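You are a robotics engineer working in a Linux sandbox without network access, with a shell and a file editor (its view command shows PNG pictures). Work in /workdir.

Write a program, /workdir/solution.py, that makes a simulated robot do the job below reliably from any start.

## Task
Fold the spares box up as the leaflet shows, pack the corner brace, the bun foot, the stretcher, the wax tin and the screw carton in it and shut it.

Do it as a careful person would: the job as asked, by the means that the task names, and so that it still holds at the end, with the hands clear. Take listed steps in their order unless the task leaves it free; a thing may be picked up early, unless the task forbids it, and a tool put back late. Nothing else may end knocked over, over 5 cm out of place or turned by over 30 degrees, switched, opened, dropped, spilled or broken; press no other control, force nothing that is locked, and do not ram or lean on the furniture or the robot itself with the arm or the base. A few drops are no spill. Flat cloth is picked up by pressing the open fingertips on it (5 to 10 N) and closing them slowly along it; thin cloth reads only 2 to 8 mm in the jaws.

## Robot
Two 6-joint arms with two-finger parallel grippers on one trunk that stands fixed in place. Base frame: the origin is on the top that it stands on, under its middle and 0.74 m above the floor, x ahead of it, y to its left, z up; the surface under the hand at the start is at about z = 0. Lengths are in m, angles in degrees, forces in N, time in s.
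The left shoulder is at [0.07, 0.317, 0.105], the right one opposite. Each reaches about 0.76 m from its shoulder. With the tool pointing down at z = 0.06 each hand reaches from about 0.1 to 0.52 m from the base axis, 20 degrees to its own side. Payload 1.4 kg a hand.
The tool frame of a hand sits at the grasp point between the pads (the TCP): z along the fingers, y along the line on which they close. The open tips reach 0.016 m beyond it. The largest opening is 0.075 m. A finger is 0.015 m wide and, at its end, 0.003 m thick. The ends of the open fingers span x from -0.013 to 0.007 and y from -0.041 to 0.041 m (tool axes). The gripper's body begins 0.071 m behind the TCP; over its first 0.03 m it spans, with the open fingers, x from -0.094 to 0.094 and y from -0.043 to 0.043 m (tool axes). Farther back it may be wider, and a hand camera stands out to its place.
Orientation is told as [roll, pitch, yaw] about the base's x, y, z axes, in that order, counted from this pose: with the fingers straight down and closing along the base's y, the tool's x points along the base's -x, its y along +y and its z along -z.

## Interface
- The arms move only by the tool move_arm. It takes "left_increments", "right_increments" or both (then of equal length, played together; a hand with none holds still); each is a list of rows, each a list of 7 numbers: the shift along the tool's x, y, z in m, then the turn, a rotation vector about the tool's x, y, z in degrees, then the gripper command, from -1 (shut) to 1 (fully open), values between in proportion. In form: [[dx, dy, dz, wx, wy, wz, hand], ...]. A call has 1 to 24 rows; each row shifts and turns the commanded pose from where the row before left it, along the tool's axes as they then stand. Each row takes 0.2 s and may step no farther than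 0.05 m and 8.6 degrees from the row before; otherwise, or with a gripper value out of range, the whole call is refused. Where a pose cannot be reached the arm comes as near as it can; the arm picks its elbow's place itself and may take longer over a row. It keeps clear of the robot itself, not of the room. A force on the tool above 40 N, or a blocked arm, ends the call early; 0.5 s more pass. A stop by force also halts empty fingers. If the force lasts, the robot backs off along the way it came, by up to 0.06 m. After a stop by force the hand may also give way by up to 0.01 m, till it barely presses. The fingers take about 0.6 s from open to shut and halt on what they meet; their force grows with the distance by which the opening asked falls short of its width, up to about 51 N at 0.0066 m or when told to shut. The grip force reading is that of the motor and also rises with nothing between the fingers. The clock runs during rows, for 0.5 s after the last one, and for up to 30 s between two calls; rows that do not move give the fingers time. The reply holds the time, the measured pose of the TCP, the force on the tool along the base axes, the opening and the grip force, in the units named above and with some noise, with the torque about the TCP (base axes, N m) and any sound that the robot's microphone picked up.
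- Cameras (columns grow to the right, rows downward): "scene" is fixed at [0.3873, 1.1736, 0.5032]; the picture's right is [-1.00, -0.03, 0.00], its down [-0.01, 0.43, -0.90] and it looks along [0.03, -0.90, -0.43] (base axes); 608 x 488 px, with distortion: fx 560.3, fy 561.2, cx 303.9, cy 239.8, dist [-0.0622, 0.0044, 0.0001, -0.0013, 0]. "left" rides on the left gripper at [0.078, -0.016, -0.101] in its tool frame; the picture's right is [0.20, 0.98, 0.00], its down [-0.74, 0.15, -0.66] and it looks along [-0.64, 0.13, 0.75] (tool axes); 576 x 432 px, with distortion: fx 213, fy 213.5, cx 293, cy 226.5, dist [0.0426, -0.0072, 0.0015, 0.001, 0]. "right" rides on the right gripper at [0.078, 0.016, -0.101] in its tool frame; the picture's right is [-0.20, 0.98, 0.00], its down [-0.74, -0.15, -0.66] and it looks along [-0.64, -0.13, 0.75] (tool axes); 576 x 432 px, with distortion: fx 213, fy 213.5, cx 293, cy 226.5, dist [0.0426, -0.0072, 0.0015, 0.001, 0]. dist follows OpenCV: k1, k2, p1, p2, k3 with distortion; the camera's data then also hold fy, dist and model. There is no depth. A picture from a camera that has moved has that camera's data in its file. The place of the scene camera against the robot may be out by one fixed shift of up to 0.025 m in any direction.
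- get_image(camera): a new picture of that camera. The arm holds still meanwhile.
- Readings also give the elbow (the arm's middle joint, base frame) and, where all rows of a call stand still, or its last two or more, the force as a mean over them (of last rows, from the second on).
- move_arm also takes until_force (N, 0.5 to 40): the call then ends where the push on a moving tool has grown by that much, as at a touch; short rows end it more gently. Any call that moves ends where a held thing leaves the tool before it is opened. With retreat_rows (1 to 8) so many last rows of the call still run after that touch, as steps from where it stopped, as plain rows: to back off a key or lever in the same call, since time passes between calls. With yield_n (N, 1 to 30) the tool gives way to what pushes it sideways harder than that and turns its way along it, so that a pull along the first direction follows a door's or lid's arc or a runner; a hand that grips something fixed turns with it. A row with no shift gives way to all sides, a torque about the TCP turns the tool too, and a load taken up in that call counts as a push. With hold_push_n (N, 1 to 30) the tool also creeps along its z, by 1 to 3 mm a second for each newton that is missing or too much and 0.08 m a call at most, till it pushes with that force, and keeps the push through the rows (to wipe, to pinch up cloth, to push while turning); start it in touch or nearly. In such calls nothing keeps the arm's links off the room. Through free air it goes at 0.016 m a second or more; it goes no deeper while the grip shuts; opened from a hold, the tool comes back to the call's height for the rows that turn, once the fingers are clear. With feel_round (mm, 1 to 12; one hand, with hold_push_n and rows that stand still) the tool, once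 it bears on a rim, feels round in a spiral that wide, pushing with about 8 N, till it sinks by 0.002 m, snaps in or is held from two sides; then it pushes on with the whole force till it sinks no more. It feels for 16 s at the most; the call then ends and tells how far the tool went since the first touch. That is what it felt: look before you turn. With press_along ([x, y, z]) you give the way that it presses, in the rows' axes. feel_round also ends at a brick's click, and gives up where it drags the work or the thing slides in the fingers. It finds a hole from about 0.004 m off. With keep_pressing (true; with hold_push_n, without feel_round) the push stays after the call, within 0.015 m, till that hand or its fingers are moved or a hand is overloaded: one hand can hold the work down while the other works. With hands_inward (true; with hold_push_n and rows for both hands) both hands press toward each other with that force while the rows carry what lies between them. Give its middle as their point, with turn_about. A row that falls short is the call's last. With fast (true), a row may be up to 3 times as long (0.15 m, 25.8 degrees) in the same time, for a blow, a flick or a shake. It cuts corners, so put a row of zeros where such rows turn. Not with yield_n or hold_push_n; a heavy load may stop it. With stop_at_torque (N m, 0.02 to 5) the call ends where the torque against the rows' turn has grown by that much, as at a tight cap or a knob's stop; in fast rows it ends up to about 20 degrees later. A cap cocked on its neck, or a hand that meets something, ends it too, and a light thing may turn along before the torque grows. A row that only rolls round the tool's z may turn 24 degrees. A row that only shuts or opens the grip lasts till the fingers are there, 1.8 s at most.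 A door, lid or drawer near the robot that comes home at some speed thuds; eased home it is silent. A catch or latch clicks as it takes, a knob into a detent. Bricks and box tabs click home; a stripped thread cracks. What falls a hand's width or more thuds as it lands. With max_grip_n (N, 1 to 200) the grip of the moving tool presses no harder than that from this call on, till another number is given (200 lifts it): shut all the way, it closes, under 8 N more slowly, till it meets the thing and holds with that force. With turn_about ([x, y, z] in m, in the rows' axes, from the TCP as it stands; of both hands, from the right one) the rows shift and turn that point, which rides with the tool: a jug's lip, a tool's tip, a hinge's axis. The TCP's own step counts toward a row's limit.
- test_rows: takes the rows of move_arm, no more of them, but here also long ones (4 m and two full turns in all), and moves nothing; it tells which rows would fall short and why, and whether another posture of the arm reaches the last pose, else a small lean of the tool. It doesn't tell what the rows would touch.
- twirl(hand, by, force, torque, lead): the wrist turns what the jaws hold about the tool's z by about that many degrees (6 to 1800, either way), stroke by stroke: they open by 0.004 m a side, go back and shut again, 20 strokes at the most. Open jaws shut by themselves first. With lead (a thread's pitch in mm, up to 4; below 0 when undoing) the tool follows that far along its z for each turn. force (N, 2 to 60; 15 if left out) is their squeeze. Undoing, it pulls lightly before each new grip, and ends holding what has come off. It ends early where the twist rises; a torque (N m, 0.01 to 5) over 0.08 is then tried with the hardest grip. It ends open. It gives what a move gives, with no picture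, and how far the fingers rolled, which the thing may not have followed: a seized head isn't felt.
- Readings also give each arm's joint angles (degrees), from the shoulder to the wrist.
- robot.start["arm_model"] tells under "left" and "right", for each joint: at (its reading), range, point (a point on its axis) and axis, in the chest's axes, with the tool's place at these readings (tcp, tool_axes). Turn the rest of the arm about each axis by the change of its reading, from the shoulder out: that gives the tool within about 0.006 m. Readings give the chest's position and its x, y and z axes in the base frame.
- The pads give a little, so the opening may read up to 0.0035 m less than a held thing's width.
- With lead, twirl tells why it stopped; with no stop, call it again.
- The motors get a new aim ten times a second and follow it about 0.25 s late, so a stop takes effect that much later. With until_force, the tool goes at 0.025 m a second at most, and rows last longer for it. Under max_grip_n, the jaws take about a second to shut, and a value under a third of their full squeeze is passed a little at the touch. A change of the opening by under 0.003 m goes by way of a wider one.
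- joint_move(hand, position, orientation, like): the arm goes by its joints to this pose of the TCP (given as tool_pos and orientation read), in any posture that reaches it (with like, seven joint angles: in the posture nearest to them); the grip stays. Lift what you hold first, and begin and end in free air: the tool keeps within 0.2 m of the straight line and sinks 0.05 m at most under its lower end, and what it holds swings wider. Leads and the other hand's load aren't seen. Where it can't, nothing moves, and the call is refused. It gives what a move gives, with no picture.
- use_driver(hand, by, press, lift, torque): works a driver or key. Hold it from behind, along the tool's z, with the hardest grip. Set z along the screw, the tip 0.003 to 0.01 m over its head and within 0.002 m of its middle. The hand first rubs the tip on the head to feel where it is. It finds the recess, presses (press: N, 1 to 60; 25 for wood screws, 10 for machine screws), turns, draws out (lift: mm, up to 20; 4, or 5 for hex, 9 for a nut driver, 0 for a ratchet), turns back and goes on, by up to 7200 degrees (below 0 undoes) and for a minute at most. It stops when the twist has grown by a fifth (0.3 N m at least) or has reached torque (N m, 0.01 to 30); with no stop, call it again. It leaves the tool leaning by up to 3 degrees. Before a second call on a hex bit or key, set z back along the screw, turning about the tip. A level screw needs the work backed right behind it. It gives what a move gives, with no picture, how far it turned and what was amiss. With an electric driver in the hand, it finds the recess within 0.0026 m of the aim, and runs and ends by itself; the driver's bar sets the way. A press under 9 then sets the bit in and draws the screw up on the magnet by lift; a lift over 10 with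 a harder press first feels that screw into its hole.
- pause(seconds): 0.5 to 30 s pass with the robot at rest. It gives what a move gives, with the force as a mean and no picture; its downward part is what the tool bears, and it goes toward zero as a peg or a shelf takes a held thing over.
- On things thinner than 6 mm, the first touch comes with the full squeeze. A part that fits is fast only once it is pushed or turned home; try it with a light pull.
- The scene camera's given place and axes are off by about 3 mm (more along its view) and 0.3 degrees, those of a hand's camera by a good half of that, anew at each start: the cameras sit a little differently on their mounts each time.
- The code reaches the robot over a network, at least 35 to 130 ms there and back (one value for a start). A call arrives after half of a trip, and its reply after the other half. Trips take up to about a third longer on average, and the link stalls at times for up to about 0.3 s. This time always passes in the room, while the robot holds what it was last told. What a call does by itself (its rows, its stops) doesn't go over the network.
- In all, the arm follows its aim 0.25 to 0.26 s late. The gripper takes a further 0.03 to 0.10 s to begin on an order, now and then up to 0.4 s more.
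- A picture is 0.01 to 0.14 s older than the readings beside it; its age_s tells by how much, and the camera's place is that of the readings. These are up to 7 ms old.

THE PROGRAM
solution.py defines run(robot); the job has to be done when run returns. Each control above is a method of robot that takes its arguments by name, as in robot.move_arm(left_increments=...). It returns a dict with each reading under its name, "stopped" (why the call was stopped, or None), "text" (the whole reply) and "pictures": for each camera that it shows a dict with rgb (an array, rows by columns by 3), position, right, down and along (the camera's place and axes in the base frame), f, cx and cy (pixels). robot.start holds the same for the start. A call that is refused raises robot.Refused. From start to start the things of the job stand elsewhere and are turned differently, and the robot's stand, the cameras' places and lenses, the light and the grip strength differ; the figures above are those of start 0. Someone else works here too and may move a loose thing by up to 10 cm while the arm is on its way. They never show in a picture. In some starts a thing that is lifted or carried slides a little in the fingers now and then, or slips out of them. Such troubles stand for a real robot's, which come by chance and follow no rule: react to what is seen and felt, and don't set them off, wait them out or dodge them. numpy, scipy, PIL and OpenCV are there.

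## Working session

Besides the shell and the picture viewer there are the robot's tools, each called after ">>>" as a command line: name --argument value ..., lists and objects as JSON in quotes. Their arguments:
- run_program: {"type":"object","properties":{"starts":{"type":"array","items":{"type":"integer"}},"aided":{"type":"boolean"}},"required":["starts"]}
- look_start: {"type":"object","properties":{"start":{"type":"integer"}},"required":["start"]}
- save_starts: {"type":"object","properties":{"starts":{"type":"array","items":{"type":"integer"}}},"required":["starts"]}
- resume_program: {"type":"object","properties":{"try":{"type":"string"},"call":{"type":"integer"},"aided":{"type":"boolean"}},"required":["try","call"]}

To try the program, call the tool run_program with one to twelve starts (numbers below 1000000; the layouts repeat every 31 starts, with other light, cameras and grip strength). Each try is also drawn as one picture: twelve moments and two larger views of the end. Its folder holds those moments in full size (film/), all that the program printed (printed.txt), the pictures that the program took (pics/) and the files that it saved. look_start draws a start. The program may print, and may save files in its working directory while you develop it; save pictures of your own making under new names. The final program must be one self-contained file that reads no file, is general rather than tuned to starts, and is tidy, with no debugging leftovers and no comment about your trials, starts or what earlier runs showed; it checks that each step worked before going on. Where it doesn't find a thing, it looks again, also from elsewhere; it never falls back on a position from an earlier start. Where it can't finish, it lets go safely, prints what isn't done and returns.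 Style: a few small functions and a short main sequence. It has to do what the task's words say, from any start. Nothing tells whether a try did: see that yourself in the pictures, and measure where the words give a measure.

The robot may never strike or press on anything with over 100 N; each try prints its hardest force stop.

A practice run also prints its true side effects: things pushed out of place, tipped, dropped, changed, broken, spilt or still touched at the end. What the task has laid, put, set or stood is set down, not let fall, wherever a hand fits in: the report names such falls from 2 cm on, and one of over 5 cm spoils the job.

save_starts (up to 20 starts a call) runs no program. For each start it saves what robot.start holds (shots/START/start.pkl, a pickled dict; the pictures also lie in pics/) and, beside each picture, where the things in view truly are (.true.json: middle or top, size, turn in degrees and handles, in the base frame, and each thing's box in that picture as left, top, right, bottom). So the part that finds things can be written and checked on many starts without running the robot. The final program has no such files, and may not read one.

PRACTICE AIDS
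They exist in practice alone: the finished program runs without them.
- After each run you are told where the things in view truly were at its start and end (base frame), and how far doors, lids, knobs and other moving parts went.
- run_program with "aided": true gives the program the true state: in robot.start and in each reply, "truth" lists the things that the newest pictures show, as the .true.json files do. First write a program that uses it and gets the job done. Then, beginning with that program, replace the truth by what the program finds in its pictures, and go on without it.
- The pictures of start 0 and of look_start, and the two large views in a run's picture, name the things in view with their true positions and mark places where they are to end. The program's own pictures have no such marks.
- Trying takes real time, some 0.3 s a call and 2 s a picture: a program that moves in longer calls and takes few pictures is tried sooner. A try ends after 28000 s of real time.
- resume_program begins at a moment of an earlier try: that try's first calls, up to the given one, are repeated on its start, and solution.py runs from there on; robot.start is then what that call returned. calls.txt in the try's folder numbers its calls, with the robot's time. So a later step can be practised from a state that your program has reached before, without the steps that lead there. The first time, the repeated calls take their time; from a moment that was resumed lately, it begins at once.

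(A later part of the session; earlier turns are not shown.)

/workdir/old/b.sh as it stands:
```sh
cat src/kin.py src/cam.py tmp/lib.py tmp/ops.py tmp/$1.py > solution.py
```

```bash
cd /workdir && ls && cat b.sh && wc -l src/*.py && ls runs | tail -5
```

```text
b.sh
last.sh
mont.py
old
pics
runs
shots
solution.py
src
start0
tmp
x.sh
# b.sh CHEAT UNTIL [RUN STEP] : development build;  b.sh final
if [ "$1" = final ]; then cat src/*.py > solution.py; exit; fi
cat src/*.py tmp/debug.py > solution.py
echo "CHEAT=$1; UNTIL=$2; RESUME=None" >> solution.py
if [ -n "$3" ]; then r=$(basename $(ls -d runs/$3*|head -1)); echo "RESUME=('$r',$4)" >> solution.py; python3 -c "import pickle; print('$r call',pickle.load(open('runs/$r/state$4.pkl','rb'))['n'])"; fi
  180 src/10_geometry.py
   60 src/20_card.py
  180 src/30_room.py
  200 src/40_arms.py
  369 src/50_see.py
  172 src/55_look.py
  159 src/60_stage.py
  241 src/70_fold.py
  222 src/80_pack.py
  140 src/90_main.py
 1923 total
102_start3
102_start30
102_start4
102_start5
102_start7
```

```bash
cd /workdir && cat src/80_pack.py src/90_main.py
```

```text
# ---------------------------------------------------------------- packing

# Where each spare lies in the box; the strip behind the front wall stays free for the lid's flap.
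SLOTS = {"corner brace": flat(36, 37, 0), "bun foot": flat(59, -17, 0), "stretcher": flat(0, -63, 0),
         "wax tin": flat(-3, -17, 0), "screw carton": flat(-55, 25, 90)}
Grasp = namedtuple("Grasp", "skew grip lean span play")


def opened(grasp, spare, extra):
    """The step with the jaws that much wider than a spare at this pose, and the lower fingertip no lower for it."""
    width = np.minimum(grasp.span + extra, 75)
    return Step(shift(z=np.abs(sin(grasp.lean)) * (width - grasp.span) / 2) @ spare @ grasp.grip, width)


def squared(grasp, spare):
    """The pose of a spare once the closing jaws have turned it square to them."""
    pivot = shift(*place(grasp.grip).T)
    return spare @ pivot @ spin(Z, grasp.skew) @ inv(pivot)


def around(grasp, spare):
    return opened(grasp, squared(grasp, spare), grasp.play + np.abs(grasp.skew) / 2)


def grasps(job, name, hand):
    """The ways in which a hand can grip a spare where it lies, the best first."""
    (length, width, tall), is_round = SOLIDS[name].size, SOLIDS[name].rounding > 0
    between_sides, skews = (15, [0]) if is_round else (90 if length < 65 else 180, np.arange(-36, 37, 12))
    facing, skew, tilt, lean, along, tight = grid(np.arange(0, 360, between_sides), skews, np.r_[-32:40:8, 40:59:3],
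                                                  [0, -12, 12, -22, 22, -30, 30], [0, -35, 35, -58, 58] if length > 100 else [0], (0, 1))
    span, lowest = np.where(facing % 180, length, width), 1.5 + 6 * np.abs(sin(tilt))
    highest = tall - 3 - span * np.abs(sin(lean)) / cos(lean)
    low = np.minimum(lowest + (0 if is_round else tall - 21) / 2 + np.maximum(tilt - 50, 0), (lowest + highest) / 2)
    ahead = (tall / 2 - low) * np.tan(np.radians(tilt - 20)) - 6 * tight * is_round
    grip = flat(along, 0, facing) @ shift(ahead, 4 * sin(lean), low + np.abs(sin(lean)) * span / 2) @ spin(X, lean) @ hand_down(0, tilt)
    every = Grasp(skew, grip, lean, span, 24 - 14 * tight)
    T, opening, _ = around(every, job.scene.places[name])
    q = joints(hand, T)
    room = 12.0 * ((highest > lowest) & (q == np.clip(q, *JOINT_RANGE)).all(1) & (tight * skew == 0))
    for each, jaws in ((q, opening), (joints(hand, backed_off(T)), opening), (q, span)):
        if (hopeful := room > 0).any():
            room[hopeful] = np.minimum(room[hopeful], free_room(job, hand, each[hopeful], jaws[hopeful], [name, "bench"]))
    cost = np.abs([(tilt - 18) / 3, lean, skew, along / 2]).sum(0) + span + 45 * tight + 2 * np.maximum(48 - q[:, 2], 0) - 2.5 * room
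    return [Grasp(*(field[k] for field in every)) for k in np.argsort(cost) if room[k] > 0]


def lifted(T, part=1):
    """Straight up by a wall's height, and a little back so as to stay in reach."""
    return shift(z=part * (WALL + 10)) @ backed_off(T, part * 10)


def transfer(job, name, targets, hands, squarely=False):
    """Move a spare to the first of the targets that a hand can set it down on; False if there is none."""
    for hand in hands:
        best, most = None, -3
        for grasp in [g for g in grasps(job, name, hand) if not squarely or (abs(g.lean) <= 12 and not g.skew)][:80]:
            T, opening, _ = opened(grasp, targets, 9)
            room = np.full(len(T), 6.0)
            for part in (0, 1, 0.5, 0.25, 0.75):
                if (hopeful := room > most + 1).any():
                    found = free_room(job, hand, joints(hand, lifted(T[hopeful], part)), opening, [name, "bench"])
                    room[hopeful] = np.minimum(room[hopeful], found)
            if room.max() > most + 1 and job.arms.reaches(hand, around(grasp, job.scene.places[name])):
                best, most = (grasp, targets[np.argmax(room)]), room.max()
            if most > 2:
                break
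        if best:
            carry_spare(job, name, hand, *best)
            return True
    return False


def carry_spare(job, name, hand, grasp, target):
    """Pick a spare up and set it down on the target; if that fails with it still in the hand, where it was."""
    arms, places = job.arms, job.scene.places
    take_hold(job, name, hand, grasp)
    origin = squared(grasp, places.pop(name))
    try:
        arms.move(hand, Step(backed_off(arms.step[hand].pose, 40), 0), pace=10, carrying=True)
        set_down(job, name, hand, grasp, target)
    except Snag as snag:
        with suppress(Snag):
            if not isinstance(snag, Slipped) and name not in places:
                set_down(job, name, hand, grasp, origin)
        if name not in places:
            last = arms.pose(hand) @ inv(grasp.grip)
            places[name], job.fallen[name] = flat(*place(last)[:2], heading(last)), True
        raise
    if name in job.fallen:
        job.fallen[name] = False


def take_hold(job, name, hand, grasp):
    arms, places = job.arms, job.scene.places
    T, width, _ = around(grasp, places[name])
    travel(job, hand, backed_off(T), width)
    check_spare(job, hand, name, T)
    T = around(grasp, places[name]).pose
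    arms.move(hand, *(Step(backed_off(T, distance), width) for distance in (40, 22, 10, 3, 0)), rows=3, hold=3)
    arms.move(hand, opened(grasp, squared(grasp, places[name]), 0), rows=5, grip=20)
    if abs(arms.set_jaws(hand, 0, grip=20) - grasp.span + 1) > 5 + abs(grasp.lean) / 4:
        raise Snag(f"the {name} isn't gripped right")


def set_down(job, name, hand, grasp, target):
    arms, T = job.arms, target @ grasp.grip
    travel(job, hand, lifted(T), 0, cargo=apply(inv(grasp.grip), along_outline(footprint(name), 15)[0]))
    arms.move(hand, Step(shift(z=12) @ T, 0), pace=10, carrying=True)
    arms.move(hand, Step(T, 0), pace=4, hold=2, carrying=True)
    job.scene.places[name] = target
    clear = opened(grasp, target, 9)
    arms.set_jaws(hand, arms.width(hand))
    arms.move(hand, clear, rows=3, hold=3)
    arms.move(hand, Step(lifted(clear.pose), clear.width), pace=10)


def footprint(name):
    x, y, _ = SOLIDS[name].size / 2
    return np.array([(x, y, 0), (-x, y, 0), (-x, -y, 0), (x, -y, 0)])


def free_spots(job, name, near, avoid):
    """Poses on the bench where a spare would lie clear of all else and of the points to avoid, the nearest first."""
    poses = on_bench(vector(*grid(np.arange(100, 570, 25), np.arange(-380, 620, 25), np.arange(0, 360, 30))))
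    points = apply(poses, along_outline(footprint(name), 25)[0])
    taken = np.vstack([avoid, cover(job.scene.box, job.scene.angles)])
    room = np.min([job.scene.distance(points, [name, "box"]) - 30, cKDTree(taken[:, :2]).query(points[..., :2])[0] - 30,
                   apply(inv(BENCH), points)[..., 0] - 50, *(norm(points - foot, axis=-1) - 130 for foot in FOOT.values())], axis=0)
    poses = poses[room.min(-1) > 0]
    return poses[np.argsort(norm(place(poses) - near, axis=1), kind="stable")[:600]]


def cover(box, angles):
    """Points all over the bench under the box."""
    points = rim(angles)
    return apply(box, vector(*grid(*np.linspace(points.min(0), points.max(0), 20).T[:2]), 0))


def set_aside(job, name, avoid):
    """Move a spare out of the way of the points to avoid, and of the box at home."""
    hand = find_spare(job, name)
    near = 0.85 * place(job.scene.places[name]) + 0.15 * FOOT[hand]
    if not transfer(job, name, free_spots(job, name, near, np.vstack([avoid, cover(on_bench(HOME), {})])), [hand, OTHER[hand]]):
        nudge(job, name, hand)
        raise Snag(f"the {name} is in the way and can't be gripped")
    find_spare(job, name)


def slides(scene, name, hand):
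    """Shifts that bring a spare, past all else, to more room and easier reach; the best first."""
    turns = np.array([75, 90, 105, -75, -90, -105]) if name == "stretcher" else np.arange(0, 360, 15)
    far, bearing = grid((30, 60, 100), heading(scene.places[name]) + turns)
    ways = np.linspace(0, vector(far * cos(bearing), far * sin(bearing), 0), 11)
    points = ways[..., None, :] + apply(scene.places[name], along_outline(footprint(name), 15)[0])
    room = np.minimum(scene.distance(points + 10 * Z, [name, "box"]), scene.distance(points + WALL * Z, SPARES))
    merit = 2 * np.minimum(room.min(-1), 35) - np.maximum(np.abs(norm(points.mean(-2) - FOOT[hand], axis=-1) - 350), 80)
    gain = (merit[-1] - merit[0]) * (room >= np.minimum(room[0] - 2, 8)).all((0, 2))
    return [ways[-1, k] for k in np.argsort(-gain) if gain[k] > 10]


def nudge(job, name, hand):
    """Push a spare with the shut fingertips to where it can be gripped; False if that can't be done."""
    places = job.scene.places
    facing, tilt, roll, along = grid(np.arange(0, 360, 15), np.r_[0:45:15, 45:70:5], (0, 90, -90), [0, -62, 62] if name == "stretcher" else [0])
    fingers = shift(*np.outer(places[name][:3, 0], along)) @ hand_down(facing, tilt) @ spin(Z, roll)
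    for way in slides(job.scene, name, hand)[:30]:
        line = place(places[name]) + 15 * Z - np.outer(np.arange(100), way / norm(way))
        poses = shift(*line[np.argmax(to_solid(line, name, places[name]) > 11)]) @ fingers
        path = shift(*np.transpose([45 * Z, 0 * Z, way / 2, way, way + 45 * Z]))
        q = joints(hand, path[:, None] @ poses)
        room = np.minimum(free_room(job, hand, q, 0, [name, "bench"]).min(0), free_room(job, hand, q[1], 0, ["bench"]) + 7)
        if room.max() > 0:
            over, *others = path @ poses[np.argmax(np.minimum(room, 12) - tilt / 30)]
            travel(job, hand, over, 0)
            job.arms.move(hand, *(Step(T, 0) for T in others), pace=5)
            places[name], job.fallen[name] = shift(*way * 0.6) @ places[name], True
            return True
    return False


def make_room(job, name):
    """Take a neighbour away from a spare; False if there is none that can be moved."""
    for other in job.scene.neighbours(name, 25):
        with suppress(Snag):
            set_aside(job, other, np.zeros((0, 3)))
            job.fallen[name] = True
            return True
        let_go(job)
    return False


def lay_in(job, name):
    """Lay a spare in its place in the box, by way of a handier one if need be."""
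    scene = job.scene
    slots = scene.box @ shift(z=CARD) @ SLOTS[name] @ spin(Z, np.arange(0, 360, 15 if SOLIDS[name].rounding else 180))
    for _ in range(6):
        hand = find_spare(job, name)
        astray = norm(apply(slots - scene.places[name], SOLIDS[name].corners)[..., :2], axis=-1).max(-1).min()
        if astray < 12 and scene.is_packed(name) and not job.fallen.get(name):
            return
        if transfer(job, name, slots, [hand], squarely=True):
            continue
        if astray < 20 and scene.is_packed(name):
            return
        if hand == RIGHT:
            handier = scene.box @ shift(10, -205, CARD) @ spin(Z, np.arange(0, 360, 15))
        else:
            handier = free_spots(job, name, 0.6 * place(scene.places[name]) + 0.4 * FOOT[LEFT], np.zeros((0, 3)))
        if not (transfer(job, name, handier, [hand, OTHER[hand]]) or nudge(job, name, hand) or make_room(job, name)):
            break
    if not scene.within_walls(place(scene.places[name])):
        raise Snag(f"no hand can bring the {name} to the box")


def pack(job, name):
    """Pack a spare; if it fell on the way, see again to those that it may have knocked."""
    lay_in(job, name)
    if name in job.fallen:
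        for each in SPARES[:SPARES.index(name) + 1]:
            lay_in(job, each)


# ---------------------------------------------------------------- shutting the lid

def holding_front(tip=0, lift=0, width=0):
    """A step of the left hand that holds the front wall by its corner, with the box tipped forward."""
    return Step(shift(0, 86) @ spin(X, -tip) @ shift(-72, -5, 43 + lift) @ hand_down(0, 58), width)


def swinging(roll, aside):
    """Steps of the right hand: under the lid, over with it while one finger holds the left wing in, onto it, and home."""
    def prod(x, y, z, tilt, force=(0, 0, 0)):
        T = shift(x, y, z) @ hand_down(100, tilt) @ spin(Z, roll)
        return exerting(T, 0, (force, place(T)))

    def on_lid(back, lid, x):
        return place(folded("lid", {"back wall": back, "lid": lid}) @ shift(x, -243, -3))

    def behind(back, lid, x, *manner):
        return prod(*on_lid(back, lid, x), *manner)

    def astride(lid, x, turn, width, inward=0):
        T = shift(*on_lid(90, lid, x)) @ spin(X, -115) @ spin(Y, -turn) @ shift(width / 2) @ spin(Z, 90)
        return exerting(T, width, (-inward * X, place(T)))

    under = [prod(aside, -325, 75, 55), prod(aside, -300, 56, 68), prod(aside, -230, 52, 72), behind(27, 0, aside, 72)]
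    up = [behind(50, 0, 40, 70), behind(70, 0, 50, 70), behind(85, 0, 55, 68), behind(90, 10, 55, 68)]
    over = [astride(15, 55, 5, 0), astride(20, 55, 5, 75), astride(25, 55, 25, 75),
            *(astride(lid, 25, 25, 75, 3.5) for lid in (28, 40, 50, 58, 66)), astride(68, 45, 22, 75)]
    onto = [astride(70, 30, -12, 75), astride(72, 30, -12, 0), behind(88, 72, 25, 60, (0, 0, -3))]
    home = [behind(86, 76, 25, 57, (0, -2, -4)), behind(86, 84, 25, 57, (0, -2, -4.5)), behind(90, 92, 25, 54, (0, 0, -6))]
    return under, up + over, onto, home


def shut(job):
    """Tip the box to get a finger under the lid, then swing back wall and lid over and press the lid home."""
    def plan(*option):
        return {RIGHT: sum(swinging(*option), []), LEFT: [holding_front(0, 42, 35), holding_front(19), holding_front()]}

    angles = job.scene.angles
    if is_shut(angles):
        return
    under, over, onto, home = swinging(*stage(job, plan, (90, -90), (0, 25, -25, 50)))
    tip = 19 * (angles.get("back wall", 0) + angles.get("lid", 0) < 30)
    park(job, RIGHT)
    approach(job, LEFT, holding_front(0, 42, 35))
    act(job, LEFT, holding_front(0, 0, 35), pace=10)
    if job.arms.set_jaws(LEFT, 0) < 4:
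        raise Snag("the fingers missed the front wall")
    travel(job, RIGHT, job.scene.box @ under[0].pose, 0)
    job.unsure = ["back wall", "lid"]
    angles.update({"back wall": 48, "lid": 40})  # where they spring back to, should the lid not hold
    act(job, LEFT, *(holding_front(tip * part) for part in (0.3, 0.65, 1)), pace=2)
    act(job, RIGHT, *under[1:], pace=8)
    act(job, LEFT, holding_front(tip / 2), holding_front(), pace=2)
    act(job, RIGHT, *over, pace=6)
    T = job.arms.pose(LEFT)
    job.arms.move(LEFT, Step(T, 13), hold=2)
    job.arms.move(LEFT, Step(backed_off(T), 13))
    act(job, RIGHT, *onto, pace=5, rows=6)
    press_home(job, home)
    park(job, RIGHT)
    inspect(job, *job.unsure)
    if not is_shut(angles):
        raise Snag("the lid didn't stay shut")


def is_shut(angles):
    return angles.get("back wall", 0) > 80 and angles["back wall"] + angles["lid"] > 176


def press_home(job, home):
    """Press the lid down and leave it; where its flap lands on the front wall, tuck that in with the left hand."""
    waiting, clear = job.arms.step[LEFT], Step(home[-1].pose, 0)
    for depth in (8, 14, None):
        with suppress(Snag):
            act(job, RIGHT, *home, pace=5, rows=6, hold=5)
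        if job.arms.pose(RIGHT)[2, 3] < 62 or not depth:
            break
        act(job, RIGHT, home[0], rows=5)
        act(job, LEFT, *(moved(shift(0, y, 25), [holding_front()])[0] for y in (20, -depth, 20)), pace=5)
        job.arms.move(LEFT, waiting)
    act(job, RIGHT, clear, *moved(shift(0, -15, 45), [clear]), rows=8)


# ---------------------------------------------------------------- the job

TRIES = 8


class Job:
    def __init__(self, robot):
        STAND.update({hand: shift(*foot) for hand, foot in FOOT.items()})
        self.arms, self.scene, self.eyes = Arms(robot), Scene(), Eyes(robot)
        self.tried, self.unsure, self.creased = [], [], set()
        self.fallen = {}  # for each spare that has slipped, whether it still lies as it fell


def attempt(job, work, *args):
    """Do a step; after a snag let go, look again and try anew."""
    job.tried = []
    for tries in range(1, TRIES + 1):
        try:
            if tries > 1:
                let_go(job)
                look_again(job)
            return work(job, *args)
        except Snag as snag:
            if tries == TRIES:
                raise
            print(f"Trying again: {snag}.")


STEPS = [("find the things", survey),
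         ("raise the left side", fold_up, "left side", 166, 77),
         ("pull the box into reach", bring_to, HOME),
         ("raise the right side", fold_up, "right side", 166, 77),
         *((f"turn the {ear} in", turn_ear, ear, 135, 65) for ear in EARS[:2]),
         *((f"turn the {ear} in", turn_ear, ear, 171, 86) for ear in EARS[2:]),
         ("raise the inner wall", fold_up, "inner wall", 98, 38),
         ("lock the front wall", lock_front),
         *((f"pack the {name}", pack, name) for name in SPARES),
         ("bring the lid into reach", bring_to, FORWARD),
         ("fold the left wing", fold_up, "left wing", 118, 52),
         ("fold the right wing", fold_up, "right wing", 174, 87),
         ("fold the flap", fold_up, "flap", 184, 94),
         ("bring the box back", bring_to, HOME + (1, 15, 1)),
         ("shut the lid", shut)]


def run(robot):
    job, to_do = Job(robot), list(STEPS)
    try:
        while to_do:
            attempt(job, *to_do[0][1:])
            to_do.pop(0)
    except (Snag, robot.Refused) as trouble:
        print(f"Stopped because {trouble}. Not done: {', '.join(step[0] for step in to_do)}.")
        let_go(job)
    for hand in FOOT:
        with suppress(Snag):
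            park(job, hand)
```

```bash
cd /workdir && cat src/10_geometry.py src/20_card.py src/30_room.py
```

```text
"""Folds the spares box, packs the five spares in it and shuts it.

Lengths are in mm, angles in degrees and forces in N. Poses are 4 x 4 matrices, and most
helpers also take stacks of them. A hand's pose is that of the point between its fingertips.
"""
import re
from collections import namedtuple
from contextlib import suppress
from itertools import product

import cv2
import numpy as np
from numpy.linalg import inv, norm
from scipy.spatial import cKDTree
from scipy.spatial.transform import Rotation

LEFT, RIGHT = "left", "right"
OTHER = {LEFT: RIGHT, RIGHT: LEFT}


class Snag(Exception):
    """A step didn't go as planned."""


# ---------------------------------------------------------------- geometry

X, Y, Z = np.eye(3)
DOWN = np.diag([-1.0, 1, -1, 1])


def sin(degrees):
    return np.sin(np.radians(degrees))


def cos(degrees):
    return np.cos(np.radians(degrees))


def atan(y, x):
    return np.degrees(np.arctan2(y, x))


def dot(a, b):
    return (a * b).sum(-1)


def vector(*parts):
    return np.stack(np.broadcast_arrays(*parts), -1).astype(float)


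def grid(*axes):
    """Every combination of the values, one array for each axis."""
    return [a.ravel() for a in np.meshgrid(*axes, indexing="ij")]


def shift(x=0, y=0, z=0):
    p = vector(x, y, z)
    T = np.tile(np.eye(4), p.shape[:-1] + (1, 1))
    T[..., :3, 3] = p
    return T


def spin(axis, degrees):
    K = np.zeros((4, 4))
    K[:3, :3] = [[0, -axis[2], axis[1]], [axis[2], 0, -axis[0]], [-axis[1], axis[0], 0]]
    degrees = np.asarray(degrees, float)[..., None, None]
    return np.eye(4) + sin(degrees) * K + (1 - cos(degrees)) * (K @ K)


def flat(x, y, heading):
    return shift(x, y) @ spin(Z, heading)


def place(T):
    return T[..., :3, 3]


def heading(T):
    return atan(T[..., 1, 0], T[..., 0, 0])


def apply(T, points):
    """Rows of points, given in the frame T, in the frame that T is given in."""
    return np.asarray(points, float) @ np.swapaxes(T[..., :3, :3], -1, -2) + T[..., None, :3, 3]


def rotation(T):
    return Rotation.from_matrix(T[..., :3, :3]).as_rotvec(degrees=True)


def motion(move, turn):
    T = shift(*move)
    T[:3, :3] = Rotation.from_rotvec(turn, degrees=True).as_matrix()
    return T


def between(A, B, part):
    change = inv(A) @ B
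    return A @ motion(place(change) * part, rotation(change) * part)


def rows_needed(A, B, length, angle):
    change = inv(A) @ B
    return int(max(norm(place(change)) / length, norm(rotation(change)) / angle)) + 1


def to_segment(points, a, b):
    along = np.clip(dot(points - a, b - a) / dot(b - a, b - a), 0, 1)
    return norm(points - a - along[..., None] * (b - a), axis=-1)


def along_outline(corners, spacing):
    """Evenly spaced points on a closed outline, its direction there and the number of each one's side."""
    sides = np.roll(corners, -1, 0) - corners
    lengths = norm(sides, axis=1)
    counts = (lengths / spacing + 0.5).astype(int)
    side = np.repeat(np.arange(len(corners)), counts)
    part = (np.arange(len(side)) - (np.cumsum(counts) - counts)[side] + 0.5) / counts[side]
    return corners[side] + sides[side] * part[:, None], sides[side] / lengths[side, None], side


# ---------------------------------------------------------------- the arms' kinematics

FOOT = {LEFT: vector(60, 300, 0), RIGHT: vector(60, -300, 0)}
STAND = {hand: shift(*foot) for hand, foot in FOOT.items()}  # refined from pictures
UPPER, FORE, WRIST, CRANK = 264, 252.3, 73.9, 13.76
JOINTS = [(shift(z=105), Z, 0), (shift(20), Y, 0), (shift(z=UPPER), Y, -CRANK),
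          (shift(z=FORE), Y, CRANK), (shift(z=WRIST), -X, 0), (shift(), Z, 0)]
TIP, TCP = shift(44, 0, 184.4), shift(z=-18)
JOINT_RANGE = np.array([[-148, -88, 24, -88, -88, -118], [148, 118, 175, 88, 88, 118]])
STIFFNESS = np.radians([80e3, 80e3, 80e3, 10e3, 10e3, 10e3])
WEIGHTS = [(1, 132, 14.4), (2, 126, 9.6), (3, 37, 4.6), (4, 0, 3.9), (5, 80, 6.9)]  # link, place along it, weight
FLEX, BACKLASH = np.array([0, 3, 3, 23, 23, 0]) * 1e-5, 0.15


def links(hand, q):
    """The frames of the six links and of the fingertips at these joint angles."""
    frames = [STAND[hand]]
    for k, (offset, axis, zero) in enumerate(JOINTS):
        frames.append(frames[-1] @ offset @ spin(axis, q[..., k] + zero))
    return frames[1:] + [frames[-1] @ TIP]


def joints(hand, T):
    """The joint angles for a hand's pose; out of reach, the elbow's is out of its range."""
    T = inv(STAND[hand]) @ T
    wrist = place(T @ inv(TIP)) - 105 * Z
    azimuth = atan(wrist[..., 1], wrist[..., 0])
    out, side = vector(cos(azimuth), sin(azimuth), 0), vector(-sin(azimuth), cos(azimuth), 0)
    x, z = T[..., :3, 0], T[..., :3, 2]
    yaw = np.degrees(np.arcsin(np.clip(dot(z, side), -1, 1)))
    pitch = atan(dot(z, out), z[..., 2]) % 360
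    r, h = dot(wrist, out) - 20 - WRIST * sin(pitch), wrist[..., 2] - WRIST * cos(pitch)
    stretch = (r * r + h * h - UPPER ** 2 - FORE ** 2) / (2 * UPPER * FORE)
    bend = np.degrees(np.arccos(np.clip(stretch, -1, 1)))
    shoulder = atan(r, h) - atan(FORE * sin(bend), UPPER + FORE * cos(bend))
    elbow = bend + CRANK - 100 * np.maximum(stretch - 1, 0)
    level = vector(cos(azimuth) * cos(pitch), sin(azimuth) * cos(pitch), -sin(pitch))
    roll = atan(dot(np.cross(level, x), z), dot(level, x))
    return vector(azimuth, shoulder, elbow, pitch - shoulder - bend - CRANK, yaw, roll)


def give(hand, q, load):
    """How far the soft joints give way when the hand exerts a force and a moment, in its own axes."""
    frames = links(hand, q)
    force, moment = (dot(frames[-1][..., :3, :3], load[..., None, k:k + 3]) for k in (0, 3))
    return torques(frames, force, place(frames[-1]), moment) / STIFFNESS


def sag(hand, q):
    """How far the joints hang under the arm's weight without their readings showing it."""
    frames = links(hand, q)
    load = sum(torques(frames, -weight * Z, place(frames[link] @ shift(z=z))) * (np.arange(6) <= link) for link, z, weight in WEIGHTS)
    return load * FLEX + BACKLASH * np.tanh(load / 100)


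def torques(frames, force, point, moment=0):
    return vector(*(dot(T[..., :3, :3] @ axis, np.cross(point - place(T), force) + moment) for T, (_, axis, _) in zip(frames, JOINTS)))


# ---------------------------------------------------------------- the box
# Its frame lies under the middle of its floor, with x toward its left side and y toward its front.

Panel = namedtuple("Panel", "parent crease corners")
CARD, WALL = 3, 53


def panel(parent, corners):
    """A panel whose outline starts and ends on its crease. The crease's frame has y pointing into it."""
    corners = np.array(corners, float)
    middle, (dx, dy) = (corners[0] + corners[-1]) / 2, corners[0] - corners[-1]
    if (corners.mean(0) - middle) @ (-dy, dx) < 0:
        return panel(parent, corners[::-1])
    return Panel(parent, flat(*middle, atan(dy, dx)), np.c_[corners, np.zeros(len(corners))])


def blank():
    def mirrored(*half):
        return [*half, *((-x, y) for x, y in half[::-1])]

    panels = {"floor": panel(None, mirrored((101.5, -84.2), (101.5, 84.2))),
              "front wall": panel("floor", mirrored((100, 84.2), (100, 135.1))),
              "wall top": panel("front wall", mirrored((99, 135.1), (99, 141.8))),
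              "inner wall": panel("wall top", mirrored((98.5, 141.8), (96.2, 191.3))),
              "back wall": panel("floor", mirrored((100, -84.2), (100, -135.1))),
              "lid": panel("back wall", mirrored((97, -135.1), (97, -292.3))),
              "flap": panel("lid", mirrored((92, -292.3), (81.2, -336.1)))}
    side = np.array([(101.5, -80.7), (152.7, -80.7), (152.7, 80.7), (101.5, 80.7)])
    ear = np.array([(150.7, 80.7), (150.7, 120.6), (140.7, 140.9), (103.7, 140.9), (103.7, 80.7)])
    wing = np.array([(97, -140), (113, -147), (126, -163), (140.2, -187), (140.2, -270), (97, -287)])
    for name, way in (("left", 1), ("right", -1)):
        panels[name + " side"] = panel("floor", side * (way, 1))
        panels[name + " front ear"] = panel(name + " side", ear * (way, 1))
        panels[name + " back ear"] = panel(name + " side", np.minimum(ear, (151, 139.4)) * (way, -1))
        panels[name + " wing"] = panel("lid", wing * (way, 1))
    return panels


PANELS = blank()
WALLS = ["left side", "right side", "front wall", "inner wall"]


def hinge(angle):
    """Folding by an angle, in the crease's frame."""
    return shift(z=CARD / 2) @ spin(X, angle) @ shift(z=-CARD / 2)


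def folded(name, angles):
    """How a panel has moved from its place in the flat blank."""
    parent, crease, _ = PANELS[name]
    if parent is None:
        return shift()
    return folded(parent, angles) @ crease @ hinge(angles.get(name, 0)) @ inv(crease)


def rim(angles, spacing=20):
    """Points all along the panels' edges, in the box's frame."""
    return np.vstack([apply(folded(name, angles), along_outline(p.corners, spacing)[0]) for name, p in PANELS.items()])


# ---------------------------------------------------------------- what stands on the bench

Solid = namedtuple("Solid", "colour size rounding corners")


def prism(colour, outline, height):
    corners = np.array([(x * way, y, z) for x, y in outline for way in (1, -1) for z in (0, height)], float)
    return Solid(colour, np.ptp(corners, axis=0), 0, corners)


def disc(colour, *rings):
    angles = np.arange(0, 360, 30)
    corners = np.vstack([vector(r * cos(angles), r * sin(angles), z) for r, z in rings])
    return Solid(colour, np.ptp(corners, axis=0), max(rings)[0], corners)


def rolled(solid, angle, colour):
    corners = apply(spin(X, angle), solid.corners - solid.size * Z / 2).round(3)
    return Solid(colour, np.ptp(corners, axis=0), solid.rounding * (angle == 180), corners - corners.min(0) * Z)


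SOLIDS = {"stretcher": prism("wood", [(80, -10.5), (80, 10.5)], 21),
          "corner brace": prism("wood", [(42, -18), (7, 18)], 31),
          "screw carton": prism("carton", [(31, -20), (31, 20)], 26),
          "bun foot": disc("wood", (18, 0), (26, 8), (26, 14), (17, 28)),
          "wax tin": disc("yellow", (26, 0), (26, 21)),
          "tape measure": prism("green", [(35, -35), (35, 35)], 38)}
# How far a spare that has fallen may have rolled over, and the colour that it then shows.
TUMBLES = {"corner brace": [(90, "wood"), (-90, "wood")], "bun foot": [(50, "wood"), (118, "wood"), (180, "wood")],
           "screw carton": [(90, "paper"), (180, "paper")], "wax tin": [(180, "metal")]}
FACES = {name: [solid, *(rolled(solid, *way) for way in TUMBLES.get(name, []))] for name, solid in SOLIDS.items()}
SPARES = ["corner brace", "bun foot", "stretcher", "wax tin", "screw carton"]
LEAFLET, LEAFLET_SLOPE = np.array([420, 297, 150]), 62.6
BENCH = flat(60, 300, -45) @ shift(-50)  # x runs across the bench, from its front edge to the wall
BENCH_DEPTH = 696
UNDER_LID = np.array([200, 165, 72])  # what the box takes up with its lid shut or ajar

# Balls that cover a hand (x, y, z, radius, jaw that they ride on) and its arm (link, x, z, radius).
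FINGER_BALLS = [(x, y * jaw, z, r, jaw) for jaw in (1, -1) for x, y, z, r in
                [(0, 1, -4, 4), (-5, 3, -18, 6), (0, 6, -35, 7), (-25, 6, -35, 7), (-3, 11, -62, 11), (-48, 11, -62, 11)]]
HAND_BALLS = np.array(FINGER_BALLS + [(x, y, -100, 17, 0) for x in (-8, -44, -80) for y in (-30, 30)]
                      + [(-44, 0, -145, 32, 0), (-44, 0, -184, 35, 0), (30, 0, -138, 14, 0), (78, 16, -119, 20, 0)], float)
ARM_BALLS = [(3, -48, 68, 45), (3, 0, 0, 40), (2, -15, 190, 35), (2, -30, 130, 35), (2, -45, 70, 35), (2, -30, 5, 65),
             (1, 0, 180, 45), (1, 0, 100, 45)]
RADII = np.r_[HAND_BALLS[:, 3], [ball[3] for ball in ARM_BALLS]]


def to_block(points, T, size, rounding=0):
    """Distance from a block whose middle is at T."""
    beyond = np.abs((points - place(T)) @ T[:3, :3]) - size / 2 + (rounding, rounding, 0)
    across = norm(np.maximum(beyond[..., :2], 0), axis=-1) + np.minimum(beyond[..., :2].max(-1), 0) - rounding
    above = beyond[..., 2]
    return np.hypot(np.maximum(across, 0), np.maximum(above, 0)) + np.minimum(np.maximum(across, above), 0)


def to_solid(points, name, T):
    if name == "leaflet":
        return to_block(points, T @ spin(X, LEAFLET_SLOPE) @ shift(0, LEAFLET[1] / 2, -LEAFLET[2] / 2), LEAFLET)
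    solid = SOLIDS[name]
    return to_block(points, T @ shift(z=solid.size[2] / 2), solid.size, solid.rounding)


def to_wall(points, name, T):
    _, crease, corners = PANELS[name]
    return to_block(points, T @ crease @ shift(0, 25, CARD / 2), vector(norm(corners[0] - corners[-1]), 50, CARD))


def to_mast(points):
    return np.minimum(to_segment(points, 0 * Z, 50 * Z) - 50, to_segment(points, 50 * Z, vector(-50, 0, 500)) - 28)


def hand_balls(width):
    return HAND_BALLS[:, :3] + np.multiply.outer(np.multiply(width, 0.5), HAND_BALLS[:, 4:] * Y)


def balls(hand, q, width):
    """Where the balls that cover the hand and its arm are."""
    frames = links(hand, q)
    arm = [apply(frames[link], [(x, 0, z)]) for link, x, z, _ in ARM_BALLS]
    return np.concatenate([apply(frames[-1], hand_balls(width) * (1, -1 if hand == LEFT else 1, 1))] + arm, axis=-2)


def own_room(hand, q, width, refused):
    """Room that an arm has to its joints' limits, to the robot's body and to postures refused before, at these readings of its joints."""
    centres, count, frames = as_read(hand, balls(hand, q, width)), len(HAND_BALLS), links(hand, q)
    shoulder, elbow = (as_read(hand, place(T)[..., None, :]) for T in frames[1:3])
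    own_base, other_base = (to_segment(centres, FOOT[each], FOOT[each] + 105 * Z) for each in (hand, OTHER[hand]))
    mount = to_segment(centres - FOOT[hand], vector(23, -81, 42), vector(23, 81, 42))
    camera = np.arange(len(RADII)) == count - 1
    itself = np.min([own_base - 65 - 24 * camera, mount - 21, to_segment(centres, shoulder, elbow) - 52], axis=0) - RADII
    body = np.minimum(to_mast(centres) - 6, other_base - 115) - RADII
    limits = 3 * np.minimum((q - JOINT_RANGE[0]) * (1, 1, 0.4, 1, 1, 1), JOINT_RANGE[1] - q)
    wrist_ahead = dot(place(frames[4] - frames[0]), frames[0][..., :3, 0]) * 2 - 40
    return np.min([limits.min(-1), wrist_ahead, itself[..., :count].min(-1), body.min(-1),
                   *(2 * norm(q - each, axis=-1) - 20 for each in refused)], axis=0)


def as_read(hand, points):
    """Where the robot, which keeps its parts apart by its readings, believes points of an arm to be."""
    return apply(shift(*FOOT[hand]) @ inv(STAND[hand]), points)


def gap_between(centres, others):
    radii = RADII + 5 + 10 * (np.arange(len(RADII)) >= len(HAND_BALLS))
    squares = dot(centres, centres)[..., :, None] + dot(others, others)[..., None, :] - 2 * centres @ np.swapaxes(others, -1, -2)
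    return ((np.sqrt(np.abs(squares)) - radii).min(-1) - radii).min(-1)


class Scene:
    """What is known of the box and the other things."""

    def __init__(self):
        self.box, self.angles, self.places = None, {}, {}

    def is_packed(self, name):
        """Whether a spare lies on the box's floor, clear of where the flap and the wings go."""
        if name not in self.places:
            return False
        corners = apply(inv(self.box) @ self.places[name], SOLIDS[name].corners)
        return bool(np.all((np.abs(corners[:, 0]) < 94) & (corners[:, 1] > -84) & (corners[:, 1] < 67)))

    def within_walls(self, points):
        return to_block(points, self.box, UNDER_LID * (1, 1, 2)) < 0

    def neighbours(self, name, gap):
        """The spares that lie that close to one."""
        outline = apply(self.places[name], along_outline(footprint(name), 10)[0])
        return [other for other in SPARES if other != name and to_solid(outline, other, self.places[other]).min() < gap]

    def move_box(self, box):
        for name in filter(self.is_packed, SPARES):
            self.places[name] = box @ inv(self.box) @ self.places[name]
        self.box = box

    def distance(self, points, ignoring=()):
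        """Distance of points from all that isn't named."""
        found = [to_solid(points, name, T) for name, T in self.places.items() if name not in ignoring]
        if self.box is not None and "box" not in ignoring:
            found.append(cKDTree(apply(self.box, rim(self.angles, 8))).query(points, distance_upper_bound=60)[0] - CARD)
            found += [to_wall(points, name, self.box @ folded(name, self.angles)) for name in WALLS if self.angles.get(name, 0) > 85]
            if self.angles.get("back wall", 0) > 20:
                found.append(to_block(points, self.box @ shift(z=UNDER_LID[2] / 2), UNDER_LID))
        return np.min(found + [to_mast(points), BENCH_DEPTH - (points - place(BENCH)) @ BENCH[:3, 0]], axis=0)

    def room(self, centres, ignoring=()):
        """Room around an arm's balls; the fingers may touch the bench if that is named."""
        first = len(FINGER_BALLS) if "bench" in ignoring else 0
        return np.minimum((self.distance(centres, ignoring) - RADII).min(-1), (centres[..., 2] - RADII)[..., first:].min(-1))


def route(start, goal, room, wanted, spread):
    """Points on a way from start to goal, by a detour if need be, where room(points) is as wanted or as at the ends."""
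    random = np.random.default_rng(0)
    ends = room(np.array([start, goal])) - 2

    def clear(these, those):
        lines = np.linspace([way[-1] for way in these], [way[-1] for way in those], 24, axis=1)
        needed = np.minimum(*(end + 10 * share * norm((lines - p) / spread, axis=-1) for end, p in zip(ends, (start, goal))))
        return (room(lines) >= np.minimum(needed, wanted * share)).all(1)

    def gone(way):
        return np.r_[0, np.cumsum(norm(np.diff(way, axis=0) / spread, axis=1))]

    def some(ways, count):
        return [ways[k] for k in random.integers(len(ways), size=count)]

    trees = [[start]], [[goal]]
    for share in (1, 1, 0.7, 0.7, 0.5, 0.5, 0.4, 0.4, 0.3, 0.3, 0.3, 0.2, 0.2, 0.2):
        out, back = (some(tree, min(len(trees[0]) * len(trees[1]), 200)) for tree in trees)
        ways = [a + b[::-1] for a, b, joined in zip(out, back, clear(out, back)) if joined]
        if ways:
            way = np.array(min(ways, key=lambda each: gone(each)[-1]))
            return vector(*(np.interp(np.linspace(0, gone(way)[-1], 60), gone(way), column) for column in way.T))
        for tree in trees:
            old = some(tree, 80)
            new = [way + [way[-1] + random.normal(size=len(start)) * spread * random.uniform(0.2, 0.9)] for way in old]
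            tree += [way for way, fits in zip(new, clear(old, new)) if fits]
    raise Snag("there is no clear way")
```

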